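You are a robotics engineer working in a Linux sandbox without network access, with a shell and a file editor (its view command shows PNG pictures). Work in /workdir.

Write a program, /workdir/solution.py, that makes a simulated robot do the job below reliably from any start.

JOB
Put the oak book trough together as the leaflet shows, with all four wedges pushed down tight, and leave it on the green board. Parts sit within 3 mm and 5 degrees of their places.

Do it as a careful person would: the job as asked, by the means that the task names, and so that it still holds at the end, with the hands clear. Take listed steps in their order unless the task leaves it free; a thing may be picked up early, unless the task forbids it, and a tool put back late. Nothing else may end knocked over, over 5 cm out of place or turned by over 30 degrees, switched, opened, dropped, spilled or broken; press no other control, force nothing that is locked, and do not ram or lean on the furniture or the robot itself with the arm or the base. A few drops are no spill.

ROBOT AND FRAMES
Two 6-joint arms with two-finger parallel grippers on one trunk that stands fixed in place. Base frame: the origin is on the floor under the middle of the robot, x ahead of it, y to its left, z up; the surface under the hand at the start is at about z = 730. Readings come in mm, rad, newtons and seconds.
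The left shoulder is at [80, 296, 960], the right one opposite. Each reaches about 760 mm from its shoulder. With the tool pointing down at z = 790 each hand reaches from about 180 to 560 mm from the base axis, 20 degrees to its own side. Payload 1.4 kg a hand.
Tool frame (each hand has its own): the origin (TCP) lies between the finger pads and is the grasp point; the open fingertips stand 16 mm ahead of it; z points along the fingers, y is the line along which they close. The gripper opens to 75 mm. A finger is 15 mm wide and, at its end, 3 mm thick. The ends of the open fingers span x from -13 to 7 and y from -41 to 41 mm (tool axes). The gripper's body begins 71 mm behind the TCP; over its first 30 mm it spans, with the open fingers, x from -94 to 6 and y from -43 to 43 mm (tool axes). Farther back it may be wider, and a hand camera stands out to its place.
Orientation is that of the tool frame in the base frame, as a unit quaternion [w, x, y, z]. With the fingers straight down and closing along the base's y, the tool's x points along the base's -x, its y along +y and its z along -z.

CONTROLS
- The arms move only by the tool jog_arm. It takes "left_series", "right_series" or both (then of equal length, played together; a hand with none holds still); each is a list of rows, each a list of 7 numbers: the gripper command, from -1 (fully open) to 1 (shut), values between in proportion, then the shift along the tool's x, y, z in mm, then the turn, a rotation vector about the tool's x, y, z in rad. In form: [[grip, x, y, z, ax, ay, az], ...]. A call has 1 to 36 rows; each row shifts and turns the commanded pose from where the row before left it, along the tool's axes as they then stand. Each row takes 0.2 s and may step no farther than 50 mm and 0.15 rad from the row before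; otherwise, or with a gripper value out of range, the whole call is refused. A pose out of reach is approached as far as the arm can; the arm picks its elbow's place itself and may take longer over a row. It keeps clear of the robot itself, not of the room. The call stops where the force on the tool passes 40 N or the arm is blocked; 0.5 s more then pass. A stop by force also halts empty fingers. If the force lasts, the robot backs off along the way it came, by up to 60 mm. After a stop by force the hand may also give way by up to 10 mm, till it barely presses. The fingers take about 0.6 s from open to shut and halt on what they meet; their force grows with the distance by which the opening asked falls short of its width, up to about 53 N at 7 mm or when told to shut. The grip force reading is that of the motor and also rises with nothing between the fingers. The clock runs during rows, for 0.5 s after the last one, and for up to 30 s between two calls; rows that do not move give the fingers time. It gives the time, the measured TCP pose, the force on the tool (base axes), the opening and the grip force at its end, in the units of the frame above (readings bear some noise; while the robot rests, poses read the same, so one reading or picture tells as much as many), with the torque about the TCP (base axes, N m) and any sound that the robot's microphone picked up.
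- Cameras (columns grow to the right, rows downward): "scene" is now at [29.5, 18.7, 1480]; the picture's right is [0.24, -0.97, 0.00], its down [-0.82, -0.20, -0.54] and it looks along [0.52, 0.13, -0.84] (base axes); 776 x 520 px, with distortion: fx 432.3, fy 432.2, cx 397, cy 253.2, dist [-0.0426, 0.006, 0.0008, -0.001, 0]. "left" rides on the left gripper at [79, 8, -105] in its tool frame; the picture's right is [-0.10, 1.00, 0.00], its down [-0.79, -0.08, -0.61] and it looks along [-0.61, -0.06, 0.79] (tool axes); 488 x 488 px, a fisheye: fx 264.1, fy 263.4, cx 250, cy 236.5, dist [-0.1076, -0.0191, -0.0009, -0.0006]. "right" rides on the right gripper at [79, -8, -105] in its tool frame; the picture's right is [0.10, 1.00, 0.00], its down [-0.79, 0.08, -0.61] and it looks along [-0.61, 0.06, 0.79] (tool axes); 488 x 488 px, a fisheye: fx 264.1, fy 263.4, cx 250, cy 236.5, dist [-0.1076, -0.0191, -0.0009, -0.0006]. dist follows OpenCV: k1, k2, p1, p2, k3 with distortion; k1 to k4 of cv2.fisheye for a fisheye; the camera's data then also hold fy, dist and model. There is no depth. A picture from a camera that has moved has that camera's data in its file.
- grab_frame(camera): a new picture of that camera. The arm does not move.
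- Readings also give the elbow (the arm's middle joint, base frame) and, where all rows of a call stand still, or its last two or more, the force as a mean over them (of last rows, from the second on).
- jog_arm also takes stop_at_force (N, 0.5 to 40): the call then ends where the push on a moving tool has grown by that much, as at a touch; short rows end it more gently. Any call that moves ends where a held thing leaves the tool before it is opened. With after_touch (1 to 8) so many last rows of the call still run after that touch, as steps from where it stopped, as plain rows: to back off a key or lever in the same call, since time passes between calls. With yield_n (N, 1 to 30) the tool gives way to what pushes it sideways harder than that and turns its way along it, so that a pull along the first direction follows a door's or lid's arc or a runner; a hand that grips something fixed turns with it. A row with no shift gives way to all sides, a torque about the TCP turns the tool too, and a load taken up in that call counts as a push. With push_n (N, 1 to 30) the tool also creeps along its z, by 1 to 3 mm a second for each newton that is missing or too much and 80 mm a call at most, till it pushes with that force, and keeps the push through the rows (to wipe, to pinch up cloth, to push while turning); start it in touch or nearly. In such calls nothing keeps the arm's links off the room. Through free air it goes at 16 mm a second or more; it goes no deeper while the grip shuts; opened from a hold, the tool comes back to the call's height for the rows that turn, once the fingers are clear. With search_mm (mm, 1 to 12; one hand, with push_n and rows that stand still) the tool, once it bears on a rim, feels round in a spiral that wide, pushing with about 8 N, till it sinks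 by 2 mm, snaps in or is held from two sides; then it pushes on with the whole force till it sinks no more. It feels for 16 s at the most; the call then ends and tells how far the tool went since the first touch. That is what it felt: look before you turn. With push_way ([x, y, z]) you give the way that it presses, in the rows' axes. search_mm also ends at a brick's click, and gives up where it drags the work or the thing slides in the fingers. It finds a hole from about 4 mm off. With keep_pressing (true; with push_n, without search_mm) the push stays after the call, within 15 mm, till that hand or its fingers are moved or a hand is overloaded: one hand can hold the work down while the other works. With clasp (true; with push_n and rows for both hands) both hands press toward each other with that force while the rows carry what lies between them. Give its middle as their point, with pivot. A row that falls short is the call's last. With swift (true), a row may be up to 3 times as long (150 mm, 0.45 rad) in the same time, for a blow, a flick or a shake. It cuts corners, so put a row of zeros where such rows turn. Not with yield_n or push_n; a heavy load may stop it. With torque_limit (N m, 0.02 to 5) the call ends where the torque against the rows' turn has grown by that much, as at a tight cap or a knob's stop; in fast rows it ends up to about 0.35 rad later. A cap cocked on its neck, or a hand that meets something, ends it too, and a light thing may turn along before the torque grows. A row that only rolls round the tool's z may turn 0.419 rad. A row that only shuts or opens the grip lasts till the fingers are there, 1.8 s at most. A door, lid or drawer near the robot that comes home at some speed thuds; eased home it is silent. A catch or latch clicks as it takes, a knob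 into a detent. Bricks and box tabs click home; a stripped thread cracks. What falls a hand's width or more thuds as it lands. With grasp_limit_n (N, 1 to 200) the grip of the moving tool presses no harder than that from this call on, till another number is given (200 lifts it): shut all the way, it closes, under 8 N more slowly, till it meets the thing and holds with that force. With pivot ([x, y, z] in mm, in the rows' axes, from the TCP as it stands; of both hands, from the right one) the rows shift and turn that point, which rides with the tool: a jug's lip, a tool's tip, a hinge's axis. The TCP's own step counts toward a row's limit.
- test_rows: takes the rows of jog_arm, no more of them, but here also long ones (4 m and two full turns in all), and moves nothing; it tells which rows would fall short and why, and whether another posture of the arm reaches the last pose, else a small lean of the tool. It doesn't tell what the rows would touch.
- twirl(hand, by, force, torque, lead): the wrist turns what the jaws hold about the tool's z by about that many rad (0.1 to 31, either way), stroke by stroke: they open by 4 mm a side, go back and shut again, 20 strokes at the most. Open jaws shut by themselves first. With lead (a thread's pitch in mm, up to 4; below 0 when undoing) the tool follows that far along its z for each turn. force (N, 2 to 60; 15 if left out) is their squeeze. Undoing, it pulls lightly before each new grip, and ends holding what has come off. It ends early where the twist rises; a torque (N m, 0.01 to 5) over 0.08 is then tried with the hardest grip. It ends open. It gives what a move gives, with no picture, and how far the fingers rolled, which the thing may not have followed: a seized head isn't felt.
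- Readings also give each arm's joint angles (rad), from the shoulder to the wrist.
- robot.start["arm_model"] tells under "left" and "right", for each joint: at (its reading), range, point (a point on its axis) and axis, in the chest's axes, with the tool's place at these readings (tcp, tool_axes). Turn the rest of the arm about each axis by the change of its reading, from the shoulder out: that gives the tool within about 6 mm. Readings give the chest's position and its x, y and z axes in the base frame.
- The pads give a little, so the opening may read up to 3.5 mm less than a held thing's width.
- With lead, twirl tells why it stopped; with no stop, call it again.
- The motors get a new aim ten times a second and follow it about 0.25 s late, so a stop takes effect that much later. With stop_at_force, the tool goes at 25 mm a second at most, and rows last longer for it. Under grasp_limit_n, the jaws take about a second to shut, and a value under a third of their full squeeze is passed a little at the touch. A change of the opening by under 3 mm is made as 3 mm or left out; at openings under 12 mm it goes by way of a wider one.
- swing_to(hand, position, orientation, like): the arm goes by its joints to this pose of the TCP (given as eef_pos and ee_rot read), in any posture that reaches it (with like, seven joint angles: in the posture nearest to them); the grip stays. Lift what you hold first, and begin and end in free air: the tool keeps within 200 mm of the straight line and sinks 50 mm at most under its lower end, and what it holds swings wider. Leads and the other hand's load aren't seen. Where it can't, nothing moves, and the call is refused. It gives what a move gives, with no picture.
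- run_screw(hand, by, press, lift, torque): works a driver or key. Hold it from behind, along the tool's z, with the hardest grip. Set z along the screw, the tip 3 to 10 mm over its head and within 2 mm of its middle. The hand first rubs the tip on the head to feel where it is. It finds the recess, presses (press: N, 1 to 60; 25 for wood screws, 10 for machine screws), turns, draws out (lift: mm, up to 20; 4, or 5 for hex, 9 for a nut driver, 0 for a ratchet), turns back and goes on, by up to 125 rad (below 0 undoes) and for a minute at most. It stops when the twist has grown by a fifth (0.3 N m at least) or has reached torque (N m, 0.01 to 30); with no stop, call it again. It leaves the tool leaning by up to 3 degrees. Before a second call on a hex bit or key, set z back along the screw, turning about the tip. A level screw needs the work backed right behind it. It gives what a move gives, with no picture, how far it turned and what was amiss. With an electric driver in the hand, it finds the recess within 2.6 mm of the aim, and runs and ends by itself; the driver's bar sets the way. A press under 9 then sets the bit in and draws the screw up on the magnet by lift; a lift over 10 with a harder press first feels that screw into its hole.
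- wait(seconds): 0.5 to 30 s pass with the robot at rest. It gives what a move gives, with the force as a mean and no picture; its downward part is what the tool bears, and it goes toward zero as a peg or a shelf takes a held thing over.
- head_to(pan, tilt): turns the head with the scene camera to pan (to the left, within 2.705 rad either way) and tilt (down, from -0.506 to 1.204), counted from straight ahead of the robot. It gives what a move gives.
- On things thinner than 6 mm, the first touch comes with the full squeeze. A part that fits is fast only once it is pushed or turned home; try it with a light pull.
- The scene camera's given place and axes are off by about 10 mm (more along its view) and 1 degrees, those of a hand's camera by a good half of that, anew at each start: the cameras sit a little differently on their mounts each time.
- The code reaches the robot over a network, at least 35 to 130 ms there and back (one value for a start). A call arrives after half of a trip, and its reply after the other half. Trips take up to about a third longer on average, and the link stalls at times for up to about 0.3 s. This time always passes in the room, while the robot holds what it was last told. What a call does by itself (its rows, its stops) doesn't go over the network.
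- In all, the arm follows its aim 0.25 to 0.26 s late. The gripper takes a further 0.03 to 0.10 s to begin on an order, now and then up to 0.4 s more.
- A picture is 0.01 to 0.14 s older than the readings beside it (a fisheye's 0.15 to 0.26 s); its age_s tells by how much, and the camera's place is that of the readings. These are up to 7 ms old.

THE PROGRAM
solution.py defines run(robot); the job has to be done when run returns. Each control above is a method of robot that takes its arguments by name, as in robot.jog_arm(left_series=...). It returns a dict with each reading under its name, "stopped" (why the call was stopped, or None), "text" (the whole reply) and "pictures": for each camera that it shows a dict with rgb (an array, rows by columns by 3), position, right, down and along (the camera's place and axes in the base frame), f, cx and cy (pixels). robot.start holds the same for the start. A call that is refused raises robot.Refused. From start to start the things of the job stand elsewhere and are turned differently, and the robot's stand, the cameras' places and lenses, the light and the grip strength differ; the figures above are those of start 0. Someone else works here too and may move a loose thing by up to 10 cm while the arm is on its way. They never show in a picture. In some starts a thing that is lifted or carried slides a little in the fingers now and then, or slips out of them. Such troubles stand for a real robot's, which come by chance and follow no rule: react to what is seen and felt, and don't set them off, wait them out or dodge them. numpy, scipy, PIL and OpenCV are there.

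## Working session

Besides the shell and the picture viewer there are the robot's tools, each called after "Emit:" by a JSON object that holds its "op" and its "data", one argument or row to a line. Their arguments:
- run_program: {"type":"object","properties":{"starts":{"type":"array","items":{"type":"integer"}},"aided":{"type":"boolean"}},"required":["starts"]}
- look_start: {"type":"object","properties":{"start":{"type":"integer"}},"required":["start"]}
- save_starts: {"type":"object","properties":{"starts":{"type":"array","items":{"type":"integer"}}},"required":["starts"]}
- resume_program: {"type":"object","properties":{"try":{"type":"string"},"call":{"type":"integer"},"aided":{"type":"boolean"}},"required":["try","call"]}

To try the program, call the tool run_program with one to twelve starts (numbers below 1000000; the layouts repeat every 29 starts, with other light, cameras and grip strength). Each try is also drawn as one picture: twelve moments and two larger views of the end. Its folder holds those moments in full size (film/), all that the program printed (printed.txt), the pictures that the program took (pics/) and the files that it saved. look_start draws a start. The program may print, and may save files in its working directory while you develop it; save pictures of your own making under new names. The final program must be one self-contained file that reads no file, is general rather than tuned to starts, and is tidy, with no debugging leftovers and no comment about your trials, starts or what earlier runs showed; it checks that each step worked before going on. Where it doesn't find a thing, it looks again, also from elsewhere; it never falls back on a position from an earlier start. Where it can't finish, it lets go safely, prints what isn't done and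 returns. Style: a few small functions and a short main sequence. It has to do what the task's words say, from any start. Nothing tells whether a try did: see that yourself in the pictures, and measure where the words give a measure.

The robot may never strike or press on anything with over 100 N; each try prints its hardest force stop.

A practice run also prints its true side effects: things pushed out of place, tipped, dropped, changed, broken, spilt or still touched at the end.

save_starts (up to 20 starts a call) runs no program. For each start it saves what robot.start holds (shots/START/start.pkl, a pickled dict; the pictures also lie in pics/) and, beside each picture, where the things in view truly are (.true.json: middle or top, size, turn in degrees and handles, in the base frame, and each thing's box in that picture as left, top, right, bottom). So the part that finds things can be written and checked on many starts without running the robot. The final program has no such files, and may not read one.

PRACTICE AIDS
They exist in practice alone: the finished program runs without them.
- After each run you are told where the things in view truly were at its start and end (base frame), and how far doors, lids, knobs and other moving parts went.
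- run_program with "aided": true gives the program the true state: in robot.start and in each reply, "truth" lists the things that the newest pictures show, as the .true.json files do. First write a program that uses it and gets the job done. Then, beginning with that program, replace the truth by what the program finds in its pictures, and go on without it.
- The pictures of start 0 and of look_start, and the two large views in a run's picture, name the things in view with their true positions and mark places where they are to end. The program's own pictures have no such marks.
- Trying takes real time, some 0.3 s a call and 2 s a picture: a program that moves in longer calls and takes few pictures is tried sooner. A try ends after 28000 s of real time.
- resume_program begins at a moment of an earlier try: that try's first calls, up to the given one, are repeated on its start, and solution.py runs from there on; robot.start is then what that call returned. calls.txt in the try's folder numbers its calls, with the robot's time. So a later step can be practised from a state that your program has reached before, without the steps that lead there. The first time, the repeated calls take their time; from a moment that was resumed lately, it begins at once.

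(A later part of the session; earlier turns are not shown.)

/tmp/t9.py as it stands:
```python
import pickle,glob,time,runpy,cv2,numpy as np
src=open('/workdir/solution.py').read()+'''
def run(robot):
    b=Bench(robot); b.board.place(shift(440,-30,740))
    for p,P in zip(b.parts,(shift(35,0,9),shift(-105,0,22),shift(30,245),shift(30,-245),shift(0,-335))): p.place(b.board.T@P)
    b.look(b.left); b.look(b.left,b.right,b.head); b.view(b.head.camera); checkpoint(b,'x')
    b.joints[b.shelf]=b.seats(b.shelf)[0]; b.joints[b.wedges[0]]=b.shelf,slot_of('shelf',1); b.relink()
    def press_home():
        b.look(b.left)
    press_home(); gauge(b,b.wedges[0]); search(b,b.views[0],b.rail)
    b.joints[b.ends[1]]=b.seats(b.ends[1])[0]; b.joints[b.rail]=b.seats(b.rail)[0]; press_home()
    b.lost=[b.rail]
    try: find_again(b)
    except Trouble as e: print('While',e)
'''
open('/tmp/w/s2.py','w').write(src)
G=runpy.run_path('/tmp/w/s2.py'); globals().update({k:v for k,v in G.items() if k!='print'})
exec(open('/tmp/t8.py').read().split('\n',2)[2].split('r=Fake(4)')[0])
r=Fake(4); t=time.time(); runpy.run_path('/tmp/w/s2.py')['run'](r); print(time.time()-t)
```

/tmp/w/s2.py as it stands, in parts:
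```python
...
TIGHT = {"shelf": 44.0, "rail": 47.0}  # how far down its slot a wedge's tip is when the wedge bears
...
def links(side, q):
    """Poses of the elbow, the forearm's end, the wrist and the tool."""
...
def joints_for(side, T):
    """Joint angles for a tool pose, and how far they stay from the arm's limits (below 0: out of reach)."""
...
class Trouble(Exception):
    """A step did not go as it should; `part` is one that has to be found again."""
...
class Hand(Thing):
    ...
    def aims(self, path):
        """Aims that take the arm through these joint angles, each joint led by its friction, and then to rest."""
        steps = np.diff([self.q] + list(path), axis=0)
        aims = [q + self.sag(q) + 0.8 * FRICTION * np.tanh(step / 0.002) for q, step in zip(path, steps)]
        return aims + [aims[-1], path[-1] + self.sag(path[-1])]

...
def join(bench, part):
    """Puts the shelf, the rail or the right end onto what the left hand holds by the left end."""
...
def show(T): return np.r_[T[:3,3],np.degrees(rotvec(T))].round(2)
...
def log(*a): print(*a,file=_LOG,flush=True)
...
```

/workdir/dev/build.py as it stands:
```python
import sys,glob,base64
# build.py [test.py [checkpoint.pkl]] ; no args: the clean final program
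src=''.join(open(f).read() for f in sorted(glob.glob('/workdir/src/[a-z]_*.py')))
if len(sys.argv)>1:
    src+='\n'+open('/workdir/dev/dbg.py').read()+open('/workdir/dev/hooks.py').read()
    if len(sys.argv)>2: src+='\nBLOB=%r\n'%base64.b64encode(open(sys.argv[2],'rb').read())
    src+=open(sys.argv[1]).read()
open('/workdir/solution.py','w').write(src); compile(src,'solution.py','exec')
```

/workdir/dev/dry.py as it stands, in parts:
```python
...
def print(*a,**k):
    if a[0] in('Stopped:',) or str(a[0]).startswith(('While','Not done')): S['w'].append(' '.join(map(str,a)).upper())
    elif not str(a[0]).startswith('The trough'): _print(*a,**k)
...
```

```bash
cd /workdir && cat src/d_kin.py src/e_hand.py; cat dev/hooks.py; cat /tmp/cap.py
```

```text
# ---------------------------------------------------------------- the arms' geometry

SIDES = {"left": 1, "right": -1}
JOINTS = [0, 1, 3, 4, 5, 6]
LOW, HIGH = np.array([-2.58, -1.53, 0.035, -1.53, 0.035, -2.05]), np.array([3.01, 2.05, 3.05, 1.53, 3.1, 2.05])
UPPER_ARM, FOREARM, CRANK, WRIST = 264.0, np.hypot(60, 245), np.arctan2(60, 245), 74.0
WRIST_TO_TCP = np.array([44.0, 0.0, 166.3])


def tool(yaw=0.0, pitch=0.0):
    """Fingers down and closing along y; then swung forward by pitch and round by yaw (degrees)."""
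    return spin(Z, yaw) @ spin(Y, 180 - pitch)


def links(side, q):
    """Poses of the elbow, the forearm's end, the wrist and the tool."""
    s = SIDES[side]
    elbow = pose((60, 300 * s, 960), -s * q[0] * Z) @ pose((20, 0, 0), q[1] * Y) @ shift(z=UPPER_ARM)
    forearm = elbow @ pose(turn=(q[2] - CRANK) * Y) @ shift(z=FOREARM)
    wrist = forearm @ pose(turn=(q[3] + CRANK) * Y) @ pose((0, 0, WRIST), s * (np.pi / 2 - q[4]) * X)
    return elbow, forearm, wrist, wrist @ pose(turn=-s * q[5] * Z) @ pose(WRIST_TO_TCP)


def joints_for(side, T):
    """Joint angles for a tool pose, and how far they stay from the arm's limits (below 0: out of reach)."""
    s = SIDES[side]
    x, y, z = apply(T, -WRIST_TO_TCP) - (60, 300 * s, 960)
    azimuth = np.arctan2(y, x)
    R = pose(turn=-azimuth * Z)[:3, :3] @ T[:3, :3]
    pitch = np.arctan2(R[0, 2], R[2, 2]) % (2 * np.pi)
    ahead, up = np.hypot(x, y) - 20 - WRIST * np.sin(pitch), z - WRIST * np.cos(pitch)
    stretch = (ahead ** 2 + up ** 2 - UPPER_ARM ** 2 - FOREARM ** 2) / (2 * UPPER_ARM * FOREARM)
    bend = np.arccos(np.clip(stretch, -1, 1))
    shoulder = np.arctan2(ahead, up) - np.arctan2(FOREARM * np.sin(bend), UPPER_ARM + FOREARM * np.cos(bend))
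    q = np.array([-s * azimuth, shoulder, bend + CRANK, pitch - shoulder - bend - CRANK,
                  np.arccos(-s * R[1, 2]), -s * np.arctan2(R[1, 0], R[1, 1])])
    return q, min((q - LOW).min(), (HIGH - q).min(), 0.98 - stretch)


# ---------------------------------------------------------------- the hands

FRICTION = np.array([7, 23, 18, 10, 14, 9]) * 1e-3
FIRST_LEAD = 1.15 * np.array([FRICTION, FRICTION])
JITTER = np.array([1.2, 3, 3.5, 1.7, 1.3, 1.5]) * 1e-3
STIFFNESS = np.array([80, 80, 80, 10, 10, 10]) * 1e3
SUBSETS = [np.flatnonzero(s) for s in itertools.product((0, 1), repeat=6)][1:]


class Trouble(Exception):
    """A step did not go as it should; `part` is one that has to be found again."""

    def __init__(self, message, part=None):
        super().__init__(message)
        self.part = part


def read_pose(reply, side):
    w, x, y, z = reply[side + "_ee_rot"]
    return pose(reply[side + "_eef_pos"], Rotation.from_quat([x, y, z, w]).as_matrix())


class Hand(Thing):
    """An arm with its gripper and camera. Its pose is the true one, as far as the pictures have shown it."""

    def __init__(self, robot, side):
        super().__init__(side + " hand", read_pose(robot.start, side))
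        self.robot, self.side, self.sign = robot, side, SIDES[side]
        self.attach(None, 6, 2)
        self.other, self.seen_at = None, self.at
        self.camera = Thing(side, camera_pose(robot.start["pictures"][side]))
        self.camera.attach(self, 4.5, 0.5)
        self.fingers = {s: Thing("finger", self.T, FINGERS[s], self) for s in (1, -1)}
        self.palm = Thing("palm", self.T, PALM, self)
        self.aim, self.grip, self.burden, self.unbent = self.T, -1.0, None, None
        self.load, self.hold, self.width, self.standing, self.firm = None, None, 0.0, False, False
        self.lead = FIRST_LEAD.copy()
        self.bias, self.base, self.offsets = np.zeros(12), np.eye(4), np.zeros(6)
        self.doubt = np.diag(np.r_[[0.04] * 6, [12] * 3, [0.03] * 3]) ** 2
        self.update(robot.start)

    def update(self, reply):
        self.reply, self.opening = reply, reply[self.side + "_opening"]
        self.q = joints_for(self.side, read_pose(reply, self.side))[0]
        self.place(self.pose_at(self.q))
        for s, finger in self.fingers.items():
            finger.place(self.T @ shift(y=s * self.opening / 2))

    def pose_at(self, q):
        return self.base @ links(self.side, q + self.offsets)[-1]

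    def joints(self, T):
        q, stretch = joints_for(self.side, inv(self.base) @ T)
        q = q - self.offsets
        return q, min(stretch, joints_for(self.side, links(self.side, q)[-1])[1])

    def jacobian(self, point, q):
        T = self.pose_at(q)
        return lever(point - T[:3, 3]) @ np.column_stack([gap(T, self.pose_at(q + 1e-4 * e)) / 1e-4 for e in np.eye(6)])

    def expect(self):
        """Before a picture: the farther the hand has gone since the last one, the less that one is trusted."""
        far, self.seen_at = min(norm(self.at - self.seen_at) / 100, 1), self.at
        if not self.burden:
            self.offsets = self.offsets + (0.1 + 0.3 * far) * (self.bias[:6] - self.offsets)
        self.place(self.pose_at(self.q))
        self.attach(None, 3 + 3 * far, 1 + far)

    def learn(self, unloaded):
        """Takes in a measured pose: the arm's joint offsets and the lie of its base follow from it."""
        foot = shift(60, 300 * self.sign, 900)
        if unloaded:
            miss = gap(self.base @ links(self.side, self.q + self.bias[:6])[-1], self.T)
            H = np.hstack([self.jacobian(self.at, self.q), lever(self.at - foot[:3, 3])])
            gain = self.doubt @ H.T @ np.linalg.inv(H @ self.doubt @ H.T + np.diag([4.0] * 3 + [0.016] * 3) ** 2)
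            self.bias += gain @ miss
            self.doubt -= gain @ H @ self.doubt
            self.base = moved(foot, self.bias[6:]) @ inv(foot)
        self.offsets = joints_for(self.side, inv(self.base) @ self.T)[0] - self.q

    def rows(self, aims):
        """The rows that take the arm's aim through these joint angles."""
        rows = []
        for q in aims:
            for T in between(self.aim, links(self.side, q)[-1], 42):
                step, self.aim = inv(self.aim) @ T, T
                rows.append([self.grip, *step[:3, 3].tolist(), *rotvec(step).tolist()])
        return rows

    def relax(self):
        """Makes the arm's aim the pose where it stands."""
        self.aim = read_pose(self.reply, self.side)
        position, orientation = self.reply[self.side + "_eef_pos"], self.reply[self.side + "_ee_rot"]
        with contextlib.suppress(self.robot.Refused):
            self.update(self.robot.swing_to(hand=self.side, position=position, orientation=orientation))

    def bend(self, q, forces):
        """How far the aim has to lie from joint angles q to put forces (base axes) on points of the tool."""
        T = self.pose_at(q)
        J = self.jacobian(T[:3, 3], q)
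        return sum(force @ (lever(apply(T @ inv(self.T), point) - T[:3, 3]) @ J)[:3]
                   for point, force in forces) / STIFFNESS

    def droop(self, q):
        """The bend that bears the load and puts the burden on it. A load that stands is only kept upright."""
        if not self.load:
            return np.zeros(6)
        forces = [(apply(p.T, p.shape.corners.mean(0)), WEIGHT[p.name] * Z) for p in self.load.family()]
        if self.standing:
            forces.append((self.load.at, -Z - sum(force for _, force in forces)))
        if self.burden:
            forces.append((apply(self.T, self.burden[0]), self.burden[1]))
        return self.bend(q, forces)

    def sag(self, q):
        return (self.lead[0] - self.lead[1]) * 0.35 + self.droop(q)

    def aims(self, path):
        """Aims that take the arm through these joint angles, each joint led by its friction, and then to rest."""
        steps = np.diff([self.q] + list(path), axis=0)
        aims = [q + self.sag(q) + 0.8 * FRICTION * np.tanh(step / 0.002) for q, step in zip(path, steps)]
        return aims + [aims[-1], path[-1] + self.sag(path[-1])]

    def follow(self, path):
        play({self: self.aims(path)})

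    def glide(self, T, step=12):
        glide({self: T}, step)

    def nudge(self, T, point, weights):
        """One short pulse toward a nearby pose, on the joints that do it most surely. Gives whether it moved any."""
        J = weights @ self.jacobian(point, self.q)
        miss = weights @ lever(point - self.at) @ gap(self.T, T)
        doubt = 0.1 * np.sum(J ** 2, axis=0)
        options = [(miss @ miss, np.zeros(6))]
        for some in SUBSETS:
            step, part = np.zeros(6), J[:, some]
            step[some] = np.linalg.solve(part.T @ part + np.diag(doubt[some]), part.T @ miss)
            cost = np.sum((J @ step - miss) ** 2) + doubt @ step ** 2 + np.sum((part * JITTER[some]) ** 2)
            options.append((cost, step))
        step = min(options, key=lambda o: o[0])[1] * 1.1
        if not step.any():
            return False
        way, before = np.sign(step), self.q
        used = ((way < 0).astype(int), np.arange(6))
        pulse = self.droop(before) + way * self.lead[used] + step + step.clip(-0.008, 0.008)
        play({self: [before + np.where(way == 0, self.sag(before), pulse), before + step + self.sag(before)]})
        went = self.q - before
        short = 0.7 * (np.abs(step) - went * way)
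        stuck = went * way < 0.001
        self.lead[used] += np.abs(way) * np.where(stuck, np.maximum(short, 0.002), short).clip(-0.008, 0.008)
        crept = (way == 0) * (went - went.clip(-0.003, 0.003))
        self.lead = (self.lead + np.outer((-1, 1), crept.clip(-0.008, 0.008))).clip(0.3 * FRICTION, 2.5 * FRICTION)
        return True

    def settle(self, T, within, point=None, axes=np.eye(3), tries=8):
        """Nudges till a point of the tool is where pose T has it, within so many mm and degrees in the axes."""
        tip = apply(inv(self.T), self.at if point is None else point)
        weights = np.kron(np.diag([1, np.degrees(1)]), axes.T) / np.reshape(within, (-1, 1))
        for _ in range(tries):
            point = apply(self.T, tip)
            if norm(weights @ lever(point - self.at) @ gap(self.T, T)) < 1 or not self.nudge(T, point, weights):
                break

    def set_opening(self, mm):
        self.grip = float(np.clip(1 - mm / 37.5, -1, 1))
        send({self: [[self.grip, 0, 0, 0, 0, 0, 0]] * 3})

    def balls(self, T, opening):
        """Centres and radii of balls that stand for the gripper, camera, wrist and forearm at a tool pose."""
        q = joints_for(self.side, inv(self.base) @ T)[0]
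        elbow, forearm, wrist, _ = (self.base @ P for P in links(self.side, q))
        camera = apply(inv(self.T) @ self.camera.T, -20 * Z)
        fingers = FINGER_POINTS + [0, opening / 2, 0]
        half = max(43, opening / 2 + 22) - 12
        palm = box(np.linspace(-85, -5, 5), np.linspace(-half, half, 5), (-76, -90))
        groups = [(apply(T, np.vstack([fingers, fingers * [1, -1, 1]])), 0), (apply(T, palm), 13),
                  (apply(T, box([-44], [0], (-115, -140))), 32), (apply(T, [camera]), 19),
                  (apply(T, np.linspace(camera, (-15, 0, -121), 6)), 6), ([wrist[:3, 3]], 44),
                  (np.linspace(forearm[:3, 3], elbow[:3, 3], 6), 42)]
        return np.vstack([g for g, _ in groups]), np.concatenate([np.full(len(g), r) for g, r in groups])


def send(series):
    """Sends each hand its rows. Both hands are read afterwards, since one may have pushed the other."""
    hand = next(iter(series))
    reply = hand.robot.jog_arm(**{h.side + "_series": rows for h, rows in series.items()})
    hand.update(reply)
    hand.other.update(reply)
    return reply


def play(aims):
    """Takes the aims of one hand or both through joint angles, one every 0.2 s."""
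    series = {hand: hand.rows(path) for hand, path in aims.items()}
    count, first = max(map(len, series.values())), next(iter(aims))
    for hand, rows in series.items():
        rows += [[hand.grip, 0, 0, 0, 0, 0, 0]] * (count - len(rows))
    for k in range(0, count, 36):
        reply = send({hand: rows[k:k + 36] for hand, rows in series.items()})
        if reply["stopped"] or "out of reach" in reply["text"]:
            for hand in (first, first.other):  # a stop resets the aims of both arms
                hand.relax()
            raise Trouble(f"the arm was stopped: {reply['stopped'] or 'out of reach'}")


def glide(goals, step):
    """Takes one hand or both straight to their goals, so many mm a row."""
    play({hand: hand.aims([hand.joints(P)[0] for P in between(hand.T, T, step)]) for hand, T in goals.items()})


def brace(hands, point, force):
    """From their next move on, the first hand puts a force (base axes) on a point and the second holds against it."""
    for hand, sign in zip(hands, (1, -1)):
        hand.unbent = hand.unbent if hand.burden else hand.offsets
        hand.burden = apply(inv(hand.T), point), sign * force


def let_up(hands):
    """The hands that are braced stop pressing together, and stay where they are."""
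    goals = {hand: hand.T for hand in hands if hand.burden}
    for hand in goals:
        hand.burden, hand.offsets = None, hand.unbent
    if goals:
        glide(goals, 12)


def push(hands, point, force, sway=0.0):
    """The first hand bears on a point for a moment, by bending its soft joints, and the second holds against it.

    With sway, a side force circles round the force's line and grows to so many newtons."""
    def aim(hand, force):
        bend = hand.bend(hand.q, [(point, force)])
        return hand.q + hand.sag(hand.q) + bend + FRICTION * np.tanh(bend / FRICTION)
    way = force / norm(force)
    side = np.cross(way, X) / norm(np.cross(way, X))
    circles = [force + sway * (k + 6) / 23 * apply(spin(way, 60 * k), side) for k in range(18 * bool(sway))]
    rise, fall = [force * k / 4 for k in range(1, 5)], [force * share for share in (0.6, 0.3, 0, 0)]
    for forces in (rise + circles + [force] * 2, fall):
        play({hand: [aim(hand, sign * f) for f in forces] for hand, sign in zip(hands, (1, -1))})


# ======== DEV HOOKS
import sys, pickle, time as _time, base64 as _b64
_count=[0]; CAP=[1150,4]
class _Cap(Exception): pass
_look=Bench.look; _view=Bench.view; _views=[]
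def _v(self,camera):
    r=self.robot.grab_frame(camera=camera.name); v=View(r["pictures"][camera.name],camera); _views.append(v)
    tr=r.get('truth') or []
    for t in (tr['things'] if isinstance(tr,dict) else tr):
        k=t['name']; c=np.array(t.get('centre',t.get('top')),float); old=_TR.setdefault(k,[])
        if not any(norm(c-o)<0.6 for o in old[-12:]):
            old.append(c); print(_count[0],_now(self),k,c,t.get('size'),t.get('yaw'),file=_TL,flush=True)
    if camera.name=='scene' and sys._getframe(1).f_code.co_name not in('look','<listcomp>'): pickle.dump((encode(self,([],{})),[('scene',{**v.lens,'rgb':cv2.imencode('.png',v.lens['rgb'])[1]})]),open('s%03d.pkl'%_count[0],'wb'))
    return v
_TR={}; _TL=open('truth.txt','w')
Bench.view=_v
_LOG=open('log.txt','w')
def log(*a): print(*a,file=_LOG,flush=True)
def _dump(self,tag=''):
    for v in _views:
        im=overlay(v,[self.board]+self.parts,self.blockers(),2)
        if v.fisheye: im=im[::-1,::-1]
        cv2.imwrite('v%03d_%s.jpg'%(_count[0],v.camera.name),im[:,:,::-1],[1,85])
    _views.clear(); _count[0]+=1
def _now(b): return max(h.reply['time_s'] for h in b.hands)
def _l(self,*hands,**k):
    if _now(self)>CAP[0]: log('CAP'); raise _Cap()
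    b={h:h.T for h in (*self.hands,self.head)}; state=encode(self,(hands,k)); t=_time.process_time(); s=_look(self,*hands,**k)
    pickle.dump((state,[(v.camera.name,{**v.lens,'rgb':cv2.imencode('.png',v.lens['rgb'])[1]}) for v in _views]),open('k%03d.pkl'%_count[0],'wb'))
    log('  look',_count[0],'t=%.0f'%_now(self),'(%.1fs)'%(_time.process_time()-t),'%.2f'%s,*[h.name[0]+str((gap(b[h],h.T)*[1,1,1,57,57,57]).round(1)) for h in hands],' '.join('%s%.2f/%d'%(p.name[0],p.found,p.in_view) for p in self.parts if p.in_view>10))
    _dump(self); return s
Bench.look=_l
def checkpoint(bench,name):
    bench.robot.wait(seconds=0.51)
    pickle.dump(encode(bench),open('cp_%s.pkl'%name,'wb'))
    log('checkpoint',name,'t=',_now(bench))
def restore(robot,blob):
    return decode(pickle.loads(_b64.b64decode(blob)),robot)[0]
_upd=Hand.update; _JL=open('joints.txt','w')
def _u(self,reply):
    _upd(self,reply); s=self.side
    print(s,reply['time_s'],*joints_for(s,self.aim)[0].round(5),*self.q.round(5),*reply[s+'_ft_force'],*reply[s+'_torque'],self.opening,reply[s+'_finger_force'],file=_JL,flush=True)
    if 'text' in reply and any(w in reply['text'] for w in ('sound','click','thud','heard')): log('  SOUND',reply['time_s'],[l for l in reply['text'].split('\n') if any(w in l for w in ('sound','click','thud','heard'))])
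Hand.update=_u
def _wrap(name):
    f=globals()[name]
    def g(*a,**k):
        log(name,*[x.name if isinstance(x,Thing) else x for x in a if isinstance(x,(Thing,int,float,str))]); return f(*a,**k)
    globals()[name]=g
for _n in ('take','lift','release','put_down','join','hand_over','lay_by','set_wedge','recover','park','fasten','draw_wedge','drive','start_wedge','level','start_end','set_aside','find_again','search','supply_wedge','move_block','bring_together','press_home','relocate','make_room'):
    if _n in globals(): _wrap(_n)
_feed=feed
def feed(b,hs,t,n,aside,slide=None):
    log('feed',hs[0].load.name,aside,n,'' if slide is None else 'second'); r=_feed(b,hs,t,n,aside,slide); log('  FED',hs[0].load.name,r); return r
_brace=brace
def brace(hs,p,f): log('    brace',f); _brace(hs,p,f)
_push=push
def push(hs,p,f,sway=0):
    h=hs[0]; a=apply(inv(h.T),p); b=apply(inv(hs[-1].T),p); _push(hs,p,f,sway); R=h.load.T[:3,:3].T
    log('    push %.1f'%norm(f),'moved',R@(apply(h.T,a)-p),R@(apply(hs[-1].T,b)-p) if len(hs)>1 else '')
_choose=choose
def choose(o,r):
    t=_time.process_time(); x=_choose(o,r)
    if sys._getframe(2).f_code.co_name=='ratings' or (sys._getframe(1).f_code.co_name=='travel' and x[1]>0.9): return x
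    log('  choose',sys._getframe(1).f_code.co_name,show(x[0]) if isinstance(x[0],np.ndarray) and x[0].shape==(4,4) else '','%.2f (%.1fs)'%(x[1],_time.process_time()-t)); return x
_misfit=misfit
def misfit(*a):
    m=_misfit(*a)
    if sys._getframe(1).f_code.co_name=='miss_at': log('    misfit',sys._getframe(1).f_locals['depth'],m)
    return m
def _state(b):
    o=[]
    for bar in b.bars:
        if bar in b.joints:
            o.append('%s L%.1f %s'%(bar.name[0],ENTRY-sunk(bar,b.ends[0],1),misfit(bar,b.ends[0].T@seat_of(bar.name),(0,-TIP,0))[[0,2]].round(1)))
            if b.ends[1] in b.joints or b.right.load is b.ends[1]: o.append('R%.1f'%(ENTRY-sunk(bar,b.ends[1],-1)))
    o+=['w%s%+d %.1f'%(bar.name[0],s,b.height(w)) for bar in b.bars for s in(1,-1) if (w:=b.wedge_in(bar,s))]
    return 'tilt %.1f '%np.degrees(b.ends[0].T[2,1])+' '.join(o)
_l0=Bench.look
def _l2(self,*e):
    s=_l0(self,*e)
    if self.shelf in self.joints and sys._getframe(1).f_code.co_name in('press_home','drive','release','level','start_wedge','come_near','miss_at'): log('      ',_state(self))
    return s
Bench.look=_l2
_gauge=gauge
def gauge(b,w):
    _gauge(b,w); log('    gauge %.1f'%b.height(w),'%.2f/%d'%(w.found,w.in_view))
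_search=search
def search(b,v,p):
    r=_search(b,v,p); log('    found',r,'%.2f'%p.found,show(p.T)); return r
_print=print; _tr=[0]
def print(*a,**k):
    _print(*a,**k)
    if not k:
        log('PRINT',*a)
        if str(a[0]).startswith('While'):
            _tr[0]+=1
            if _tr[0]>CAP[1]: raise _Cap()
def _cp(name):
    f=globals()[name]
    def g(b,*a):
        f(b,*a); _cp.n+=1; checkpoint(b,str(_cp.n))
    globals()[name]=g
_cp.n=0; _cp('join'); _cp('fasten')
_run=run
def run(robot):
    try: _run(robot)
    except _Cap: _print('cap')
_settle=Hand.settle
def _st(self,T,within,point=None,axes=np.eye(3),tries=8):
    t=self.reply['time_s']; tip=apply(inv(self.T),self.at if point is None else point); _settle(self,T,within,point,axes,tries)
    if sys._getframe(1).f_code.co_name=='aim':
        m=lever(apply(T,tip)-T[:3,3])@gap(T,self.T)
        log('    aim',sys._getframe(1).f_locals['depth'],'%.1f'%within[0],'%.0fs'%(self.reply['time_s']-t),np.r_[axes.T@m[:3],np.degrees(axes.T@m[3:])].round(1))
Hand.settle=_st
CAP[:]=[1700,8]
```

```bash
cd /workdir/runs/049_start272 && ls pics | head -20 && python3 - <<'E'
import glob,cv2,numpy as np,re
fs=sorted(glob.glob('pics/*scene*.png')+glob.glob('pics/*scene*.jpg'))
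print(len(fs),[f.split('/')[1].split('_')[0] for f in fs])
E
awk '{print $1,$2,$4}' calls.txt | grep -n swing | head -40; cat /workdir/dev/dry.py
```

```text
000_left.json
000_left.png
000_right.json
000_right.png
000_scene.json
000_scene.png
006_scene.json
006_scene.png
007_left.json
007_left.png
009_right.json
009_right.png
013_left.json
013_left.png
016_left.json
016_left.png
021_left.json
021_left.png
025_left.json
025_left.png
21 ['000', '006', '089', '102', '108', '1198', '119', '124', '1637', '2087', '226', '400', '435', '475', '505', '544', '596', '609', '619', '628', '633']
350:350 496.0 swing_to
383:383 546.7 swing_to
384:384 547.6 swing_to
412:412 593.5 swing_to
415:415 597.5 swing_to
416:416 598.3 swing_to
419:419 601.5 swing_to
420:420 602.3 swing_to
# ideal-robot dry run: checks the planning for reach and collisions
exec(open('/workdir/dev/lib.py').read())
exec(compile(open('/workdir/src/z_main.py').read(),'z_main','exec'))
B=pickle.load(open('/workdir/dev/boards.pkl','rb'))
V=len(sys.argv)==2
_print=print
def print(*a,**k):
    if a[0] in('Stopped:',) or str(a[0]).startswith(('While','Not done')): S['w'].append(' '.join(map(str,a)).upper())
    elif not str(a[0]).startswith('The trough'): _print(*a,**k)
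class Dry:
    Refused=KeyError
    def wait(s,seconds): pass
    def __init__(s,k): s.start=pickle.load(open('/workdir/shots/%d/start.pkl'%k,'rb'))
S={}
def setq(h,q):
    h.q=np.array(q); h.place(h.pose_at(h.q))
    for s,f in h.fingers.items(): f.place(h.T@shift(y=s*h.opening/2))
def ctx():
    f=sys._getframe(2); n=[]
    while f:
        if f.f_code.co_name not in('glide','follow','<module>','run','<lambda>','settle','dry','assemble','fasten','supply_wedge'): n.append(f.f_code.co_name)
        f=f.f_back
    return '/'.join(n[::-1])
def reach(h,path): return min(min(joints_for(h.side,links(h.side,q)[-1])[1],(q-LOW).min(),(HIGH-q).min()) for q in path)
def follow(h,path):
    b=S['b']; c=ctx(); S['t']+=0.2*len(path)+0.9
    m=reach(h,path)
    skip=[]
    contact=not c.endswith('travel')
    if contact and h.load: skip=list(h.load.family())
    g=min(clearance(b,h,h.pose_at(q),skip=skip,alone=contact and 'hand_over' in c) for q in path)
    if V: print('  %-50s %s n=%d reach %.2f gap %.1f'%(c,h.side[0],len(path),m,g),show(h.pose_at(path[-1]))[:3].round())
    if m<0.055: S['w'].append('%s %s reach %.2f'%(c,h.side[0],m))
    if g<(0.5 if c.endswith(('drive','release','take')) else 2.5 if contact else 4) and not (c.endswith('release') and len(path)==1) and not c.endswith('draw_wedge/take'): S['w'].append('%s %s gap %.1f'%(c,h.side[0],g))
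    setq(h,path[-1])
    if 'event' in S: S['event'](b,h,c)
Hand.follow=follow
def play(aims):
  for h,path in aims.items():
    S['t']+=0.2*len(path)+0.7; m=reach(h,path)
    g=min((TRUNK.distance(c)-r).min() for c,r in (h.balls(links(h.side,q)[-1],h.opening) for q in path))
    if m<0.02 or g<3: S['w'].append('push %s reach %.2f trunk %.0f'%(h.side[0],m,g))
def glide(goals,step):
    for h,T in goals.items(): follow(h,[h.joints(P)[0] for P in between(h.T,T,step)])
_push=push
def push(hs,p,f,sway=0):
    _push(hs,p,f,sway)
    if sway: h=hs[0]; setq(h,h.joints(pose(4*f/norm(f))@h.T)[0])
def settle(h,T,*a,**k): S['t']+=2; follow(h,[h.joints(T)[0]])
Hand.settle=settle
def setop(h,mm):
    f=sys._getframe(1); S['t']+=1.2
    h.opening=max(mm,width_at(f.f_locals['part'],f.f_locals['grasp'])-1) if f.f_code.co_name=='take' else min(mm,75); setq(h,h.q)
Hand.set_opening=setop
def look(b,*hands):
    b.relink(); S['t']+=0.7; S['p']+=len(hands); b.views=[None]
    for p in b.parts: p.found,p.in_view=1,50
    if b.ends[1] in b.joints and not b.left.load and not b.right.load:
        e=b.ends[0]; mo=flat(e.T)@inv(e.T); root=e.lineage()[-1]; root.place(mo@root.T); b.ends[1].place(e.T@seat_of('end'))
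    return 1
Bench.look=look
def gauge(b,w): pass
def find_again(b): b.lost=[]; rejoin(b)
def survey(b):
    S['b']=b; T=B[S['k']]; b.board.place(T)
    for p,P in zip(b.parts,(shift(35,0,9),shift(-105,0,22),shift(30,245),shift(30,-245),shift(0,-335))): p.place(T@P)
    for h in b.hands: setq(h,h.joints(shift(290,440*h.sign,1000)@tool(-45*h.sign,25))[0])
    if 'tweak' in S: S['tweak'](b)
_choose=choose
def choose(o,r):
    x=_choose(o,r); c=sys._getframe(1).f_code.co_name
    if sys._getframe(2).f_code.co_name=='ratings': return x
    if V: print('   choose',c,'%.2f'%x[1],show(inv(S['b'].board.T)@(x[0][0] if c=='hand_over' else x[0])).round() if c not in('best_grasp','travel','make_way','come_near') else (S['b'].left.pose_at(x[0])[2,3] if 0 else ''))
    if x[1]<0.5 and c!='best_grasp': S['w'].append('choose %s %.2f'%(c,x[1]))
    return x
_take=take
def take(b,h,p,g):
    if p.name=='rail': S['pitch']=round(np.degrees(np.arccos(-(p.T@g)[2,2])))
    _take(b,h,p,g)
def dry(k):
    S.update(k=k,t=0,p=0,w=[]); t=time.time()
    run(Dry(k))
    _print(k,B[k][:2,3].round(),'t=%d pics=%d cpu=%d rail %s'%(S['t'],S['p'],time.time()-t,S.get('pitch')),'; '.join(dict.fromkeys(S['w'])),flush=True)
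if __name__=='__main__':
    for k in (map(int,sys.argv[1:]) if sys.argv[1:] else range(29)): dry(k)
```

```bash
cd /workdir/runs/049_start272 && python3 - <<'E'
import cv2,numpy as np
ims=[]
for n in ['089','124','226','400','435','475','505','544','633']:
    im=cv2.imread('pics/%s_scene.png'%n)[20:330,180:680].copy()
    cv2.putText(im,n,(5,20),0,0.7,(0,0,255),2); ims.append(im)
cv2.imwrite('/tmp/m.png',np.vstack([np.hstack(ims[i:i+3]) for i in (0,3,6)]))
E
grep swing calls.txt | tr '\n' ';'; cd /workdir; OMP_NUM_THREADS=1 python3 dev/dry.py 11 | grep -E "choose|t=" 
```

```text
350 496.0 s swing_to;383 546.7 s swing_to;384 547.6 s swing_to;412 593.5 s swing_to;415 597.5 s swing_to;416 598.3 s swing_to;419 601.5 s swing_to;420 602.3 s swing_to;   choose best_grasp -0.68 
   choose best_grasp 0.74 
   choose best_grasp -0.48 
   choose come_near 1.00 
   choose travel 1.00 
   choose best_grasp -0.68 
   choose best_grasp -0.54 
   choose best_grasp -0.98 
   choose best_grasp -0.12 
   choose best_grasp -0.29 
   choose best_grasp -0.81 
   choose best_grasp -0.73 
   choose best_grasp -1.25 
   choose best_grasp -1.43 
   choose best_grasp -0.09 
   choose best_grasp -0.39 
   choose best_grasp -1.18 
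   choose best_grasp -1.70 
   choose best_grasp 0.30 
   choose best_grasp 0.23 
   choose best_grasp 0.02 
   choose best_grasp -0.35 
   choose best_grasp -0.79 
   choose best_grasp 0.07 
   choose best_grasp 0.69 
   choose best_grasp 0.41 
   choose best_grasp 0.63 
   choose best_grasp 0.42 
   choose best_grasp 0.41 
   choose best_grasp 0.95 
   choose relocate 1.00 [-15.   0.   9.   0.   0. -12.]
   choose travel 1.00 
   choose travel 1.00 
   choose best_grasp 0.95 
   choose come_near 1.00 
   choose travel 1.00 
   choose travel 1.00 
   choose best_grasp 1.00 
   choose come_near 1.00 
   choose travel 1.00 
   choose travel 1.00 
   choose bring_together 0.60 [ 60.  80.   0.   0.   0. -20.]
   choose make_way 1.00 
   choose travel 0.98 
   choose travel 0.95 
   choose travel 0.69 
   choose best_grasp 1.00 
   choose come_near 1.00 
   choose travel 1.00 
   choose travel 1.00 
   choose draw_wedge 1.00 [ -30. -320.    0.    0.    0.   -8.]
   choose travel 1.00 
   choose come_near 1.00 
   choose travel 1.00 
   choose lay_by 1.00 [30. 80.  0.  0.  0.  0.]
   choose travel 1.00 
   choose hand_over 1.00 [ -80. -180.   70.    0.    0.    0.]
   choose make_way 1.00 
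   choose travel 1.00 
   choose travel 1.00 
   choose come_near 1.00 
   choose travel 1.00 
   choose make_way 1.00 
   choose travel 0.98 
   choose travel 1.00 
   choose best_grasp 1.00 
   choose come_near 1.00 
   choose travel 1.00 
   choose best_grasp 1.00 
   choose come_near 1.00 
   choose travel 1.00 
   choose travel 1.00 
   choose bring_together 0.60 [  0.  80.   0.   0.   0. -20.]
   choose make_way 1.00 
   choose travel 1.00 
   choose travel 1.00 
   choose travel 1.00 
   choose come_near 1.00 
   choose travel 1.00 
   choose lay_by 1.00 [-30.  80.   0.   0.   0.  10.]
   choose travel 1.00 
   choose hand_over 1.00 [ -80. -180.   70.    0.    0.    0.]
   choose make_way 1.00 
   choose travel 1.00 
   choose travel 1.00 
   choose come_near 1.00 
   choose travel 1.00 
   choose make_way 1.00 
   choose travel 0.98 
   choose travel 1.00 
   choose best_grasp 1.00 
   choose come_near 1.00 
   choose travel 1.00 
   choose travel 1.00 
   choose best_grasp 1.00 
   choose come_near 1.00 
   choose travel 1.00 
   choose bring_together 0.70 [-90.  80.   0.   0.   0.   0.]
   choose travel 1.00 
   choose travel 0.98 
   choose come_near 1.00 
   choose travel 1.00 
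   choose make_way 1.00 
   choose travel 1.00 
   choose travel 1.00 
   choose come_near 1.00 
   choose travel 1.00 
   choose travel 1.00 
   choose best_grasp 1.00 
   choose come_near 1.00 
   choose travel 1.00 
   choose travel 1.00 
   choose come_near 1.00 
   choose travel 1.00 
   choose come_near 1.00 
   choose travel 1.00 
   choose travel 1.00 
   choose travel 1.00 
11 [530. 100.] t=869 pics=203 cpu=21 rail 28 join/fetch/take/take/come_near/travel l gap -0.6; drive/let_up l gap 2.5; drive/let_up r gap 2.5
```

View /tmp/m.png

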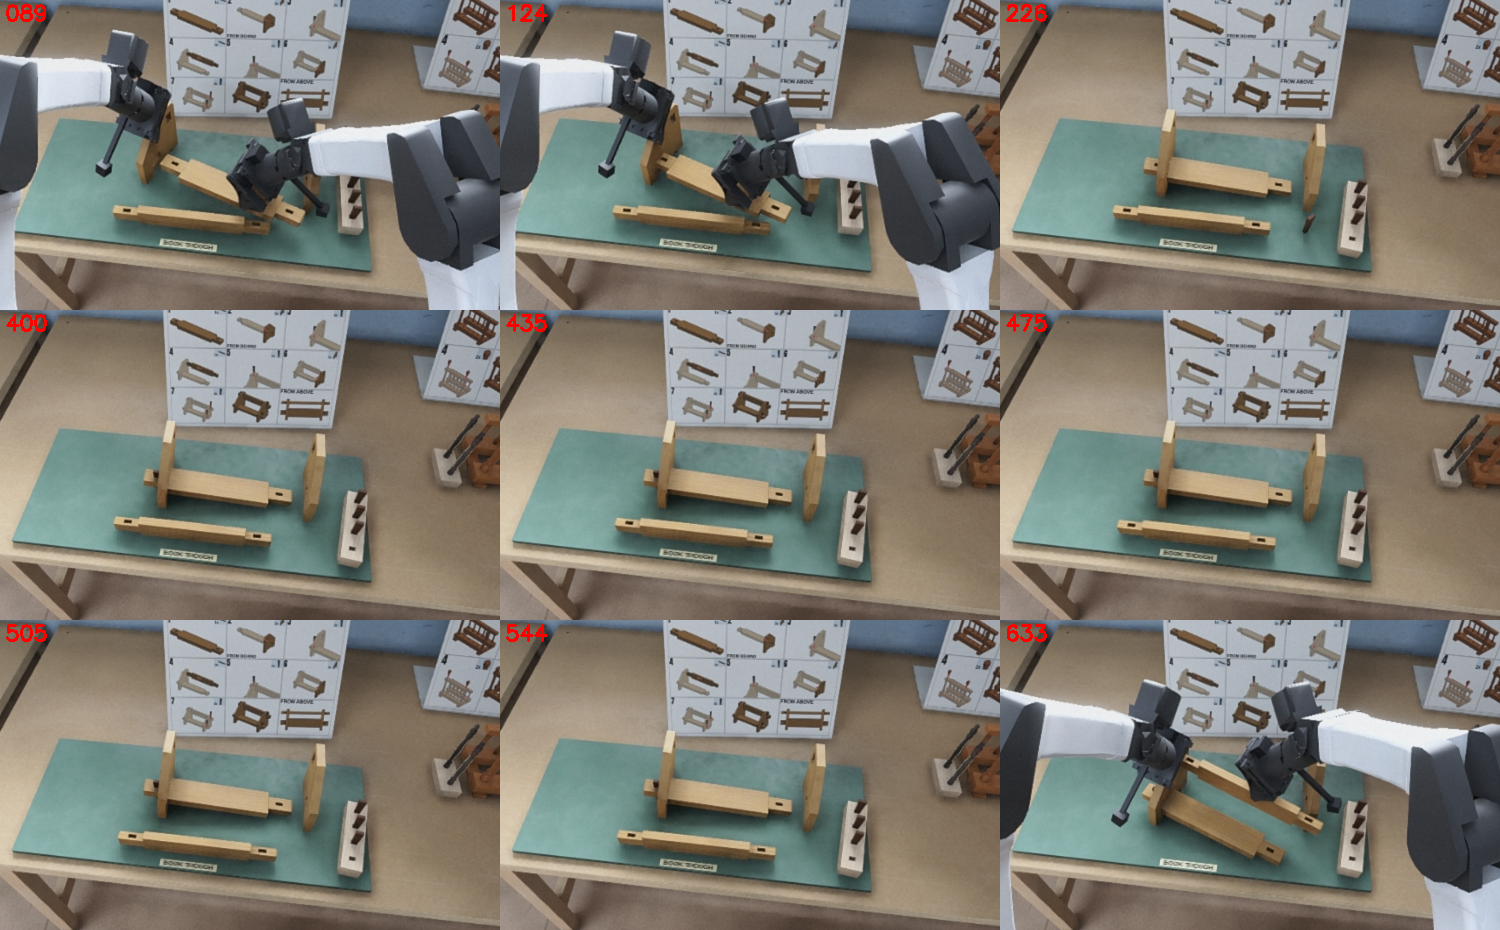

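```bash
cd /workdir && sed -n '335,352p;376,386p;405,422p' runs/049_start272/calls.txt | tr '\n' ';'; echo; cat > /tmp/cap2.py <<'E'
CAP[:]=[720,3]
import traceback as _tb
_ti=Trouble.__init__
def _t2(self,*a,**k):
    _ti(self,*a,**k); log('TROUBLE',a[0],'/'.join('%s:%d'%(f.name,f.lineno) for f in _tb.extract_stack()[-12:-1]))
Trouble.__init__=_t2
_send=send
def send(series):
    r=_send(series)
    if r['stopped'] or 'out of reach' in r['text']:
        log('REPLY',[h.side for h in series],r['text'][:900])
        for h in series: log('   q',h.side,h.q.round(3),'aim',joints_for(h.side,h.aim)[0].round(3),'%.3f'%joints_for(h.side,h.aim)[1],'offs',h.offsets.round(3),'base',show(h.base))
    return r
_play=play
def play(aims):
    for h,p in aims.items():
        m=[joints_for(h.side,links(h.side,q)[-1])[1] for q in p]
        if min(m)<0.04: log('   TIGHT',h.side,'%.3f'%min(m),int(np.argmin(m)),len(p),np.round(p[int(np.argmin(m))],3),'/'.join(f.name for f in _tb.extract_stack()[-8:-1]))
    _play(aims)
E
python3 dev/build.py /tmp/cap2.py && cd /tmp/w && timeout 200 python3 /tmp/t9.py | tail -5
```

```text
335 476.3 s jog_arm;336 477.7 s jog_arm;337 477.9 s grab_frame;338 479.7 s jog_arm;339 480.8 s jog_arm;340 481.8 s jog_arm;341 481.9 s grab_frame;342 484.4 s jog_arm;343 485.4 s jog_arm;344 486.5 s jog_arm;345 486.6 s grab_frame;346 488.2 s jog_arm;347 490.1 s jog_arm;348 490.2 s grab_frame;349 495.0 s jog_arm;350 496.0 s swing_to;351 499.9 s jog_arm;352 501.3 s jog_arm;376 536.5 s jog_arm;377 537.6 s jog_arm;378 537.7 s grab_frame;379 539.4 s jog_arm;380 541.2 s jog_arm;381 541.3 s grab_frame;382 545.8 s jog_arm;383 546.7 s swing_to;384 547.6 s swing_to;385 552.1 s jog_arm;386 553.5 s jog_arm;405 583.1 s jog_arm;406 584.1 s jog_arm;407 584.3 s grab_frame;408 585.9 s jog_arm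;409 587.7 s jog_arm;410 587.9 s grab_frame;411 592.5 s jog_arm;412 593.5 s swing_to;413 595.7 s jog_arm;414 596.6 s jog_arm;415 597.5 s swing_to;416 598.3 s swing_to;417 599.8 s jog_arm;418 600.6 s jog_arm;419 601.5 s swing_to;420 602.3 s swing_to;421 603.7 s jog_arm;422 605.6 s jog_arm;
4.522526502609253
```

Emit:
{"op": "run_program", "data": {
  "starts": [272,301,330,200,229],
  "aided": true
}}

```text
start 272: the program ran to its end; ended at 722 s after 542 calls; force stops 0; side effects: trough end0 is still touched; trough end1 is still touched; picture: runs/050_start272/film.png
truly, at the start (base frame, mm): green board top [530.0, 100.0, 740.0], turned -90.0 degrees; trough shelf middle [565.0, 100.0, 749.0], turned -90.0 degrees; trough rail middle [425.0, 100.0, 762.0], turned -90.0 degrees; trough end middle [560.0, 345.0, 808.0], turned -90.0 degrees; dark wedge middle [470.0, -235.0, 777.0], turned -90.0 degrees; dark wedge middle [510.0, -235.0, 777.0], turned -90.0 degrees; trough end middle [560.0, -145.0, 808.0], turned -90.0 degrees; dark wedge middle [550.0, -235.0, 777.0], turned -90.0 degrees; dark wedge middle [590.0, -235.0, 777.0], turned -90.0 degrees; book trough parts board middle [530.0, 100.0, 735.0], turned -90.0 degrees; wedge block middle [530.0, -235.0, 755.0], turned -90.0 degrees; turned knob middle [675.0, -562.0, 923.0], turned -90.0 degrees; split spindle middle [664.0, -485.0, 812.0], turned -90.0 degrees
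truly, at the end (base frame, mm): green board top [530.0, 100.0, 740.0], turned -90.0 degrees; trough shelf middle [493.0, 70.0, 769.0], turned -79.0 degrees; trough rail middle [560.0, 74.0, 831.0], turned -79.0 degrees; trough end middle [492.0, 186.0, 812.0], turned -79.0 degrees; dark wedge middle [468.0, 201.0, 786.0], turned -79.0 degrees; dark wedge middle [534.0, 205.0, 847.0], turned -79.0 degrees; trough end middle [440.0, -165.0, 830.0], turned -89.0 degrees; dark wedge middle [496.0, -244.0, 777.0], turned -98.0 degrees; dark wedge middle [535.0, -249.0, 777.0], turned -98.0 degrees; wedge block middle [476.0, -241.0, 755.0], turned -98.0 degrees; book trough parts board middle [530.0, 100.0, 735.0], turned -90.0 degrees; split spindle middle [664.0, -485.0, 812.0], turned -90.0 degrees; book trough leaflet middle [860.0, 9.0, 863.0], turned -84.0 degrees; spindle block middle [690.0, -485.0, 741.0], turned -90.0 degrees; split spindle middle [716.0, -485.0, 812.0], turned 10.0 degrees
cap

start 301: the program ran to its end; ended at 723 s after 550 calls; force stops 0; side effects: trough end1 is still touched; picture: runs/050_start301/film.png
truly, at the start (base frame, mm): green board top [530.0, 100.0, 740.0], turned -90.0 degrees; trough shelf middle [565.0, 100.0, 749.0], turned -90.0 degrees; trough rail middle [425.0, 100.0, 762.0], turned -90.0 degrees; trough end middle [560.0, 345.0, 808.0], turned -90.0 degrees; dark wedge middle [470.0, -235.0, 777.0], turned -90.0 degrees; dark wedge middle [510.0, -235.0, 777.0], turned -90.0 degrees; trough end middle [560.0, -145.0, 808.0], turned -90.0 degrees; dark wedge middle [550.0, -235.0, 777.0], turned -90.0 degrees; dark wedge middle [590.0, -235.0, 777.0], turned -90.0 degrees; turned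 knob middle [675.0, -562.0, 923.0], turned -90.0 degrees; book trough parts board middle [530.0, 100.0, 735.0], turned -90.0 degrees; split spindle middle [664.0, -485.0, 812.0], turned -90.0 degrees; spindle middle [675.0, -610.0, 826.0], turned -90.0 degrees; top rail middle [675.0, -680.0, 896.0], turned -90.0 degrees; spindle middle [675.0, -657.0, 826.0], turned -90.0 degrees; wedge block middle [530.0, -235.0, 755.0], turned -90.0 degrees
truly, at the end (base frame, mm): green board top [530.0, 100.0, 740.0], turned -90.0 degrees; trough shelf middle [499.0, 73.0, 767.0], turned -80.0 degrees; trough rail middle [566.0, 75.0, 828.0], turned -80.0 degrees; trough end middle [501.0, 189.0, 809.0], turned -80.0 degrees; dark wedge middle [476.0, 205.0, 782.0], turned -80.0 degrees; dark wedge middle [543.0, 207.0, 844.0], turned -80.0 degrees; trough end middle [558.0, -146.0, 810.0], turned -90.0 degrees; dark wedge middle [496.0, -243.0, 777.0], turned -98.0 degrees; dark wedge middle [536.0, -248.0, 777.0], turned -98.0 degrees; wedge block middle [476.0, -240.0, 755.0], turned -98.0 degrees; book trough parts board middle [530.0, 100.0, 735.0], turned -90.0 degrees; book trough leaflet middle [860.0, 9.0, 863.0], turned -84.0 degrees; split spindle middle [664.0, -485.0, 812.0], turned -90.0 degrees; split spindle middle [716.0, -485.0, 812.0], turned 10.0 degrees; spindle block middle [690.0, -485.0, 741.0], turned -90.0 degrees; turned knob middle [675.0, -562.0, 923.0], turned -90.0 degrees
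While putting the shelf on: the end has slid in the left hand
While putting the rail on: the end has slid in the left hand
cap

start 330: the program ran to its end; ended at 721 s after 578 calls; force stops 0; side effects: trough wedge10 is still touched; picture: runs/050_start330/film.png
truly, at the start (base frame, mm): green board top [530.0, 100.0, 740.0], turned -90.0 degrees; trough shelf middle [565.0, 100.0, 749.0], turned -90.0 degrees; trough rail middle [425.0, 100.0, 762.0], turned -90.0 degrees; trough end middle [560.0, 345.0, 808.0], turned -90.0 degrees; dark wedge middle [470.0, -235.0, 777.0], turned -90.0 degrees; dark wedge middle [510.0, -235.0, 777.0], turned -90.0 degrees; trough end middle [560.0, -145.0, 808.0], turned -90.0 degrees; dark wedge middle [550.0, -235.0, 777.0], turned -90.0 degrees; dark wedge middle [590.0, -235.0, 777.0], turned -90.0 degrees; turned knob middle [675.0, -562.0, 923.0], turned -90.0 degrees; split spindle middle [664.0, -485.0, 812.0], turned -90.0 degrees; spindle middle [675.0, -609.0, 826.0], turned -90.0 degrees; top rail middle [675.0, -680.0, 896.0], turned -90.0 degrees; spindle middle [675.0, -656.0, 826.0], turned -90.0 degrees; wedge block middle [530.0, -235.0, 755.0], turned -90.0 degrees; spindle middle [675.0, -703.0, 826.0], turned -90.0 degrees
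truly, at the end (base frame, mm): green board top [530.0, 100.0, 740.0], turned -90.0 degrees; trough shelf middle [413.0, 43.0, 779.0], turned -91.0 degrees; trough rail middle [479.0, 42.0, 845.0], turned -91.0 degrees; trough end middle [435.0, 161.0, 808.0], turned -91.0 degrees; dark wedge middle [415.0, 177.0, 776.0], turned -91.0 degrees; dark wedge middle [480.0, 176.0, 842.0], turned -91.0 degrees; trough end middle [433.0, -77.0, 808.0], turned -90.0 degrees; dark wedge middle [495.0, -244.0, 814.0], turned -98.0 degrees; dark wedge middle [536.0, -249.0, 777.0], turned -98.0 degrees; wedge block middle [476.0, -241.0, 755.0], turned -98.0 degrees; book trough parts board middle [530.0, 100.0, 735.0], turned -90.0 degrees; spindle block middle [690.0, -485.0, 741.0], turned -90.0 degrees; split spindle middle [716.0, -485.0, 812.0], turned 10.0 degrees; spindle middle [675.0, -609.0, 826.0], turned -90.0 degrees; spindle middle [675.0, -656.0, 826.0], turned -90.0 degrees; book trough leaflet middle [860.0, 9.0, 863.0], turned -84.0 degrees
cap

start 200: the program ran to its end; ended at 724 s after 595 calls; force stops 0; side effects: trough end0 is still touched; picture: runs/050_start200/film.png
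truly, at the start (base frame, mm): green board top [526.0, 117.0, 740.0], turned -89.0 degrees; trough shelf middle [561.0, 118.0, 749.0], turned -89.0 degrees; trough rail middle [421.0, 115.0, 762.0], turned -89.0 degrees; trough end middle [552.0, 363.0, 808.0], turned -89.0 degrees; dark wedge middle [472.0, -219.0, 777.0], turned -89.0 degrees; dark wedge middle [512.0, -218.0, 777.0], turned -89.0 degrees; trough end middle [560.0, -127.0, 808.0], turned -89.0 degrees; dark wedge middle [552.0, -218.0, 777.0], turned -89.0 degrees; dark wedge middle [592.0, -217.0, 777.0], turned -89.0 degrees; book trough parts board middle [526.0, 117.0, 735.0], turned -89.0 degrees; turned knob middle [675.0, -562.0, 923.0], turned -90.0 degrees; split spindle middle [664.0, -485.0, 812.0], turned -90.0 degrees; spindle middle [675.0, -610.0, 826.0], turned -90.0 degrees; top rail middle [675.0, -680.0, 896.0], turned -90.0 degrees; spindle middle [675.0, -657.0, 826.0], turned -90.0 degrees; split spindle middle [716.0, -485.0, 812.0], turned 10.0 degrees
truly, at the end (base frame, mm): green board top [526.0, 117.0, 740.0], turned -89.0 degrees; trough shelf middle [440.0, 82.0, 780.0], turned -90.0 degrees; trough rail middle [507.0, 82.0, 846.0], turned -91.0 degrees; trough end middle [462.0, 201.0, 808.0], turned -91.0 degrees; dark wedge middle [441.0, 216.0, 779.0], turned -91.0 degrees; trough end middle [461.0, -38.0, 808.0], turned -90.0 degrees; dark wedge middle [501.0, -187.0, 777.0], turned -97.0 degrees; dark wedge middle [541.0, -192.0, 777.0], turned -97.0 degrees; book trough parts board middle [526.0, 117.0, 735.0], turned -89.0 degrees; wedge block middle [481.0, -185.0, 755.0], turned -97.0 degrees; book trough leaflet middle [866.0, 148.0, 863.0], turned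 -79.0 degrees
cap

start 229: the program ran to its end; ended at 147 s after 69 calls; force stops 0; side effects: none; picture: runs/050_start229/film.png
truly, at the start (base frame, mm): green board top [526.0, 117.0, 740.0], turned -89.0 degrees; trough shelf middle [561.0, 118.0, 749.0], turned -89.0 degrees; trough rail middle [421.0, 115.0, 762.0], turned -89.0 degrees; trough end middle [552.0, 363.0, 808.0], turned -89.0 degrees; dark wedge middle [472.0, -219.0, 777.0], turned -89.0 degrees; dark wedge middle [512.0, -218.0, 777.0], turned -89.0 degrees; trough end middle [560.0, -127.0, 808.0], turned -89.0 degrees; dark wedge middle [552.0, -218.0, 777.0], turned -89.0 degrees; dark wedge middle [592.0, -217.0, 777.0], turned -89.0 degrees; wedge block middle [532.0, -218.0, 755.0], turned -89.0 degrees; split spindle middle [664.0, -485.0, 812.0], turned -90.0 degrees; turned knob middle [675.0, -562.0, 923.0], turned -90.0 degrees; spindle middle [675.0, -610.0, 826.0], turned -90.0 degrees
truly, at the end (base frame, mm): green board top [526.0, 117.0, 740.0], turned -89.0 degrees; trough shelf middle [495.0, 117.0, 749.0], turned -89.0 degrees; trough rail middle [421.0, 115.0, 762.0], turned -89.0 degrees; trough end middle [552.0, 363.0, 808.0], turned -89.0 degrees; dark wedge middle [472.0, -219.0, 777.0], turned -89.0 degrees; trough end middle [560.0, -127.0, 808.0], turned -89.0 degrees; book trough parts board middle [526.0, 117.0, 735.0], turned -89.0 degrees; wedge block middle [532.0, -218.0, 755.0], turned -89.0 degrees; book trough leaflet middle [866.0, 148.0, 863.0], turned -79.0 degrees
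While putting the shelf on: the right hand cannot reach its place
While putting the shelf on: the right hand cannot reach its place
While putting the shelf on: the shelf lies otherwise than it did
While putting the shelf on: the shelf is not where it was
cap
```

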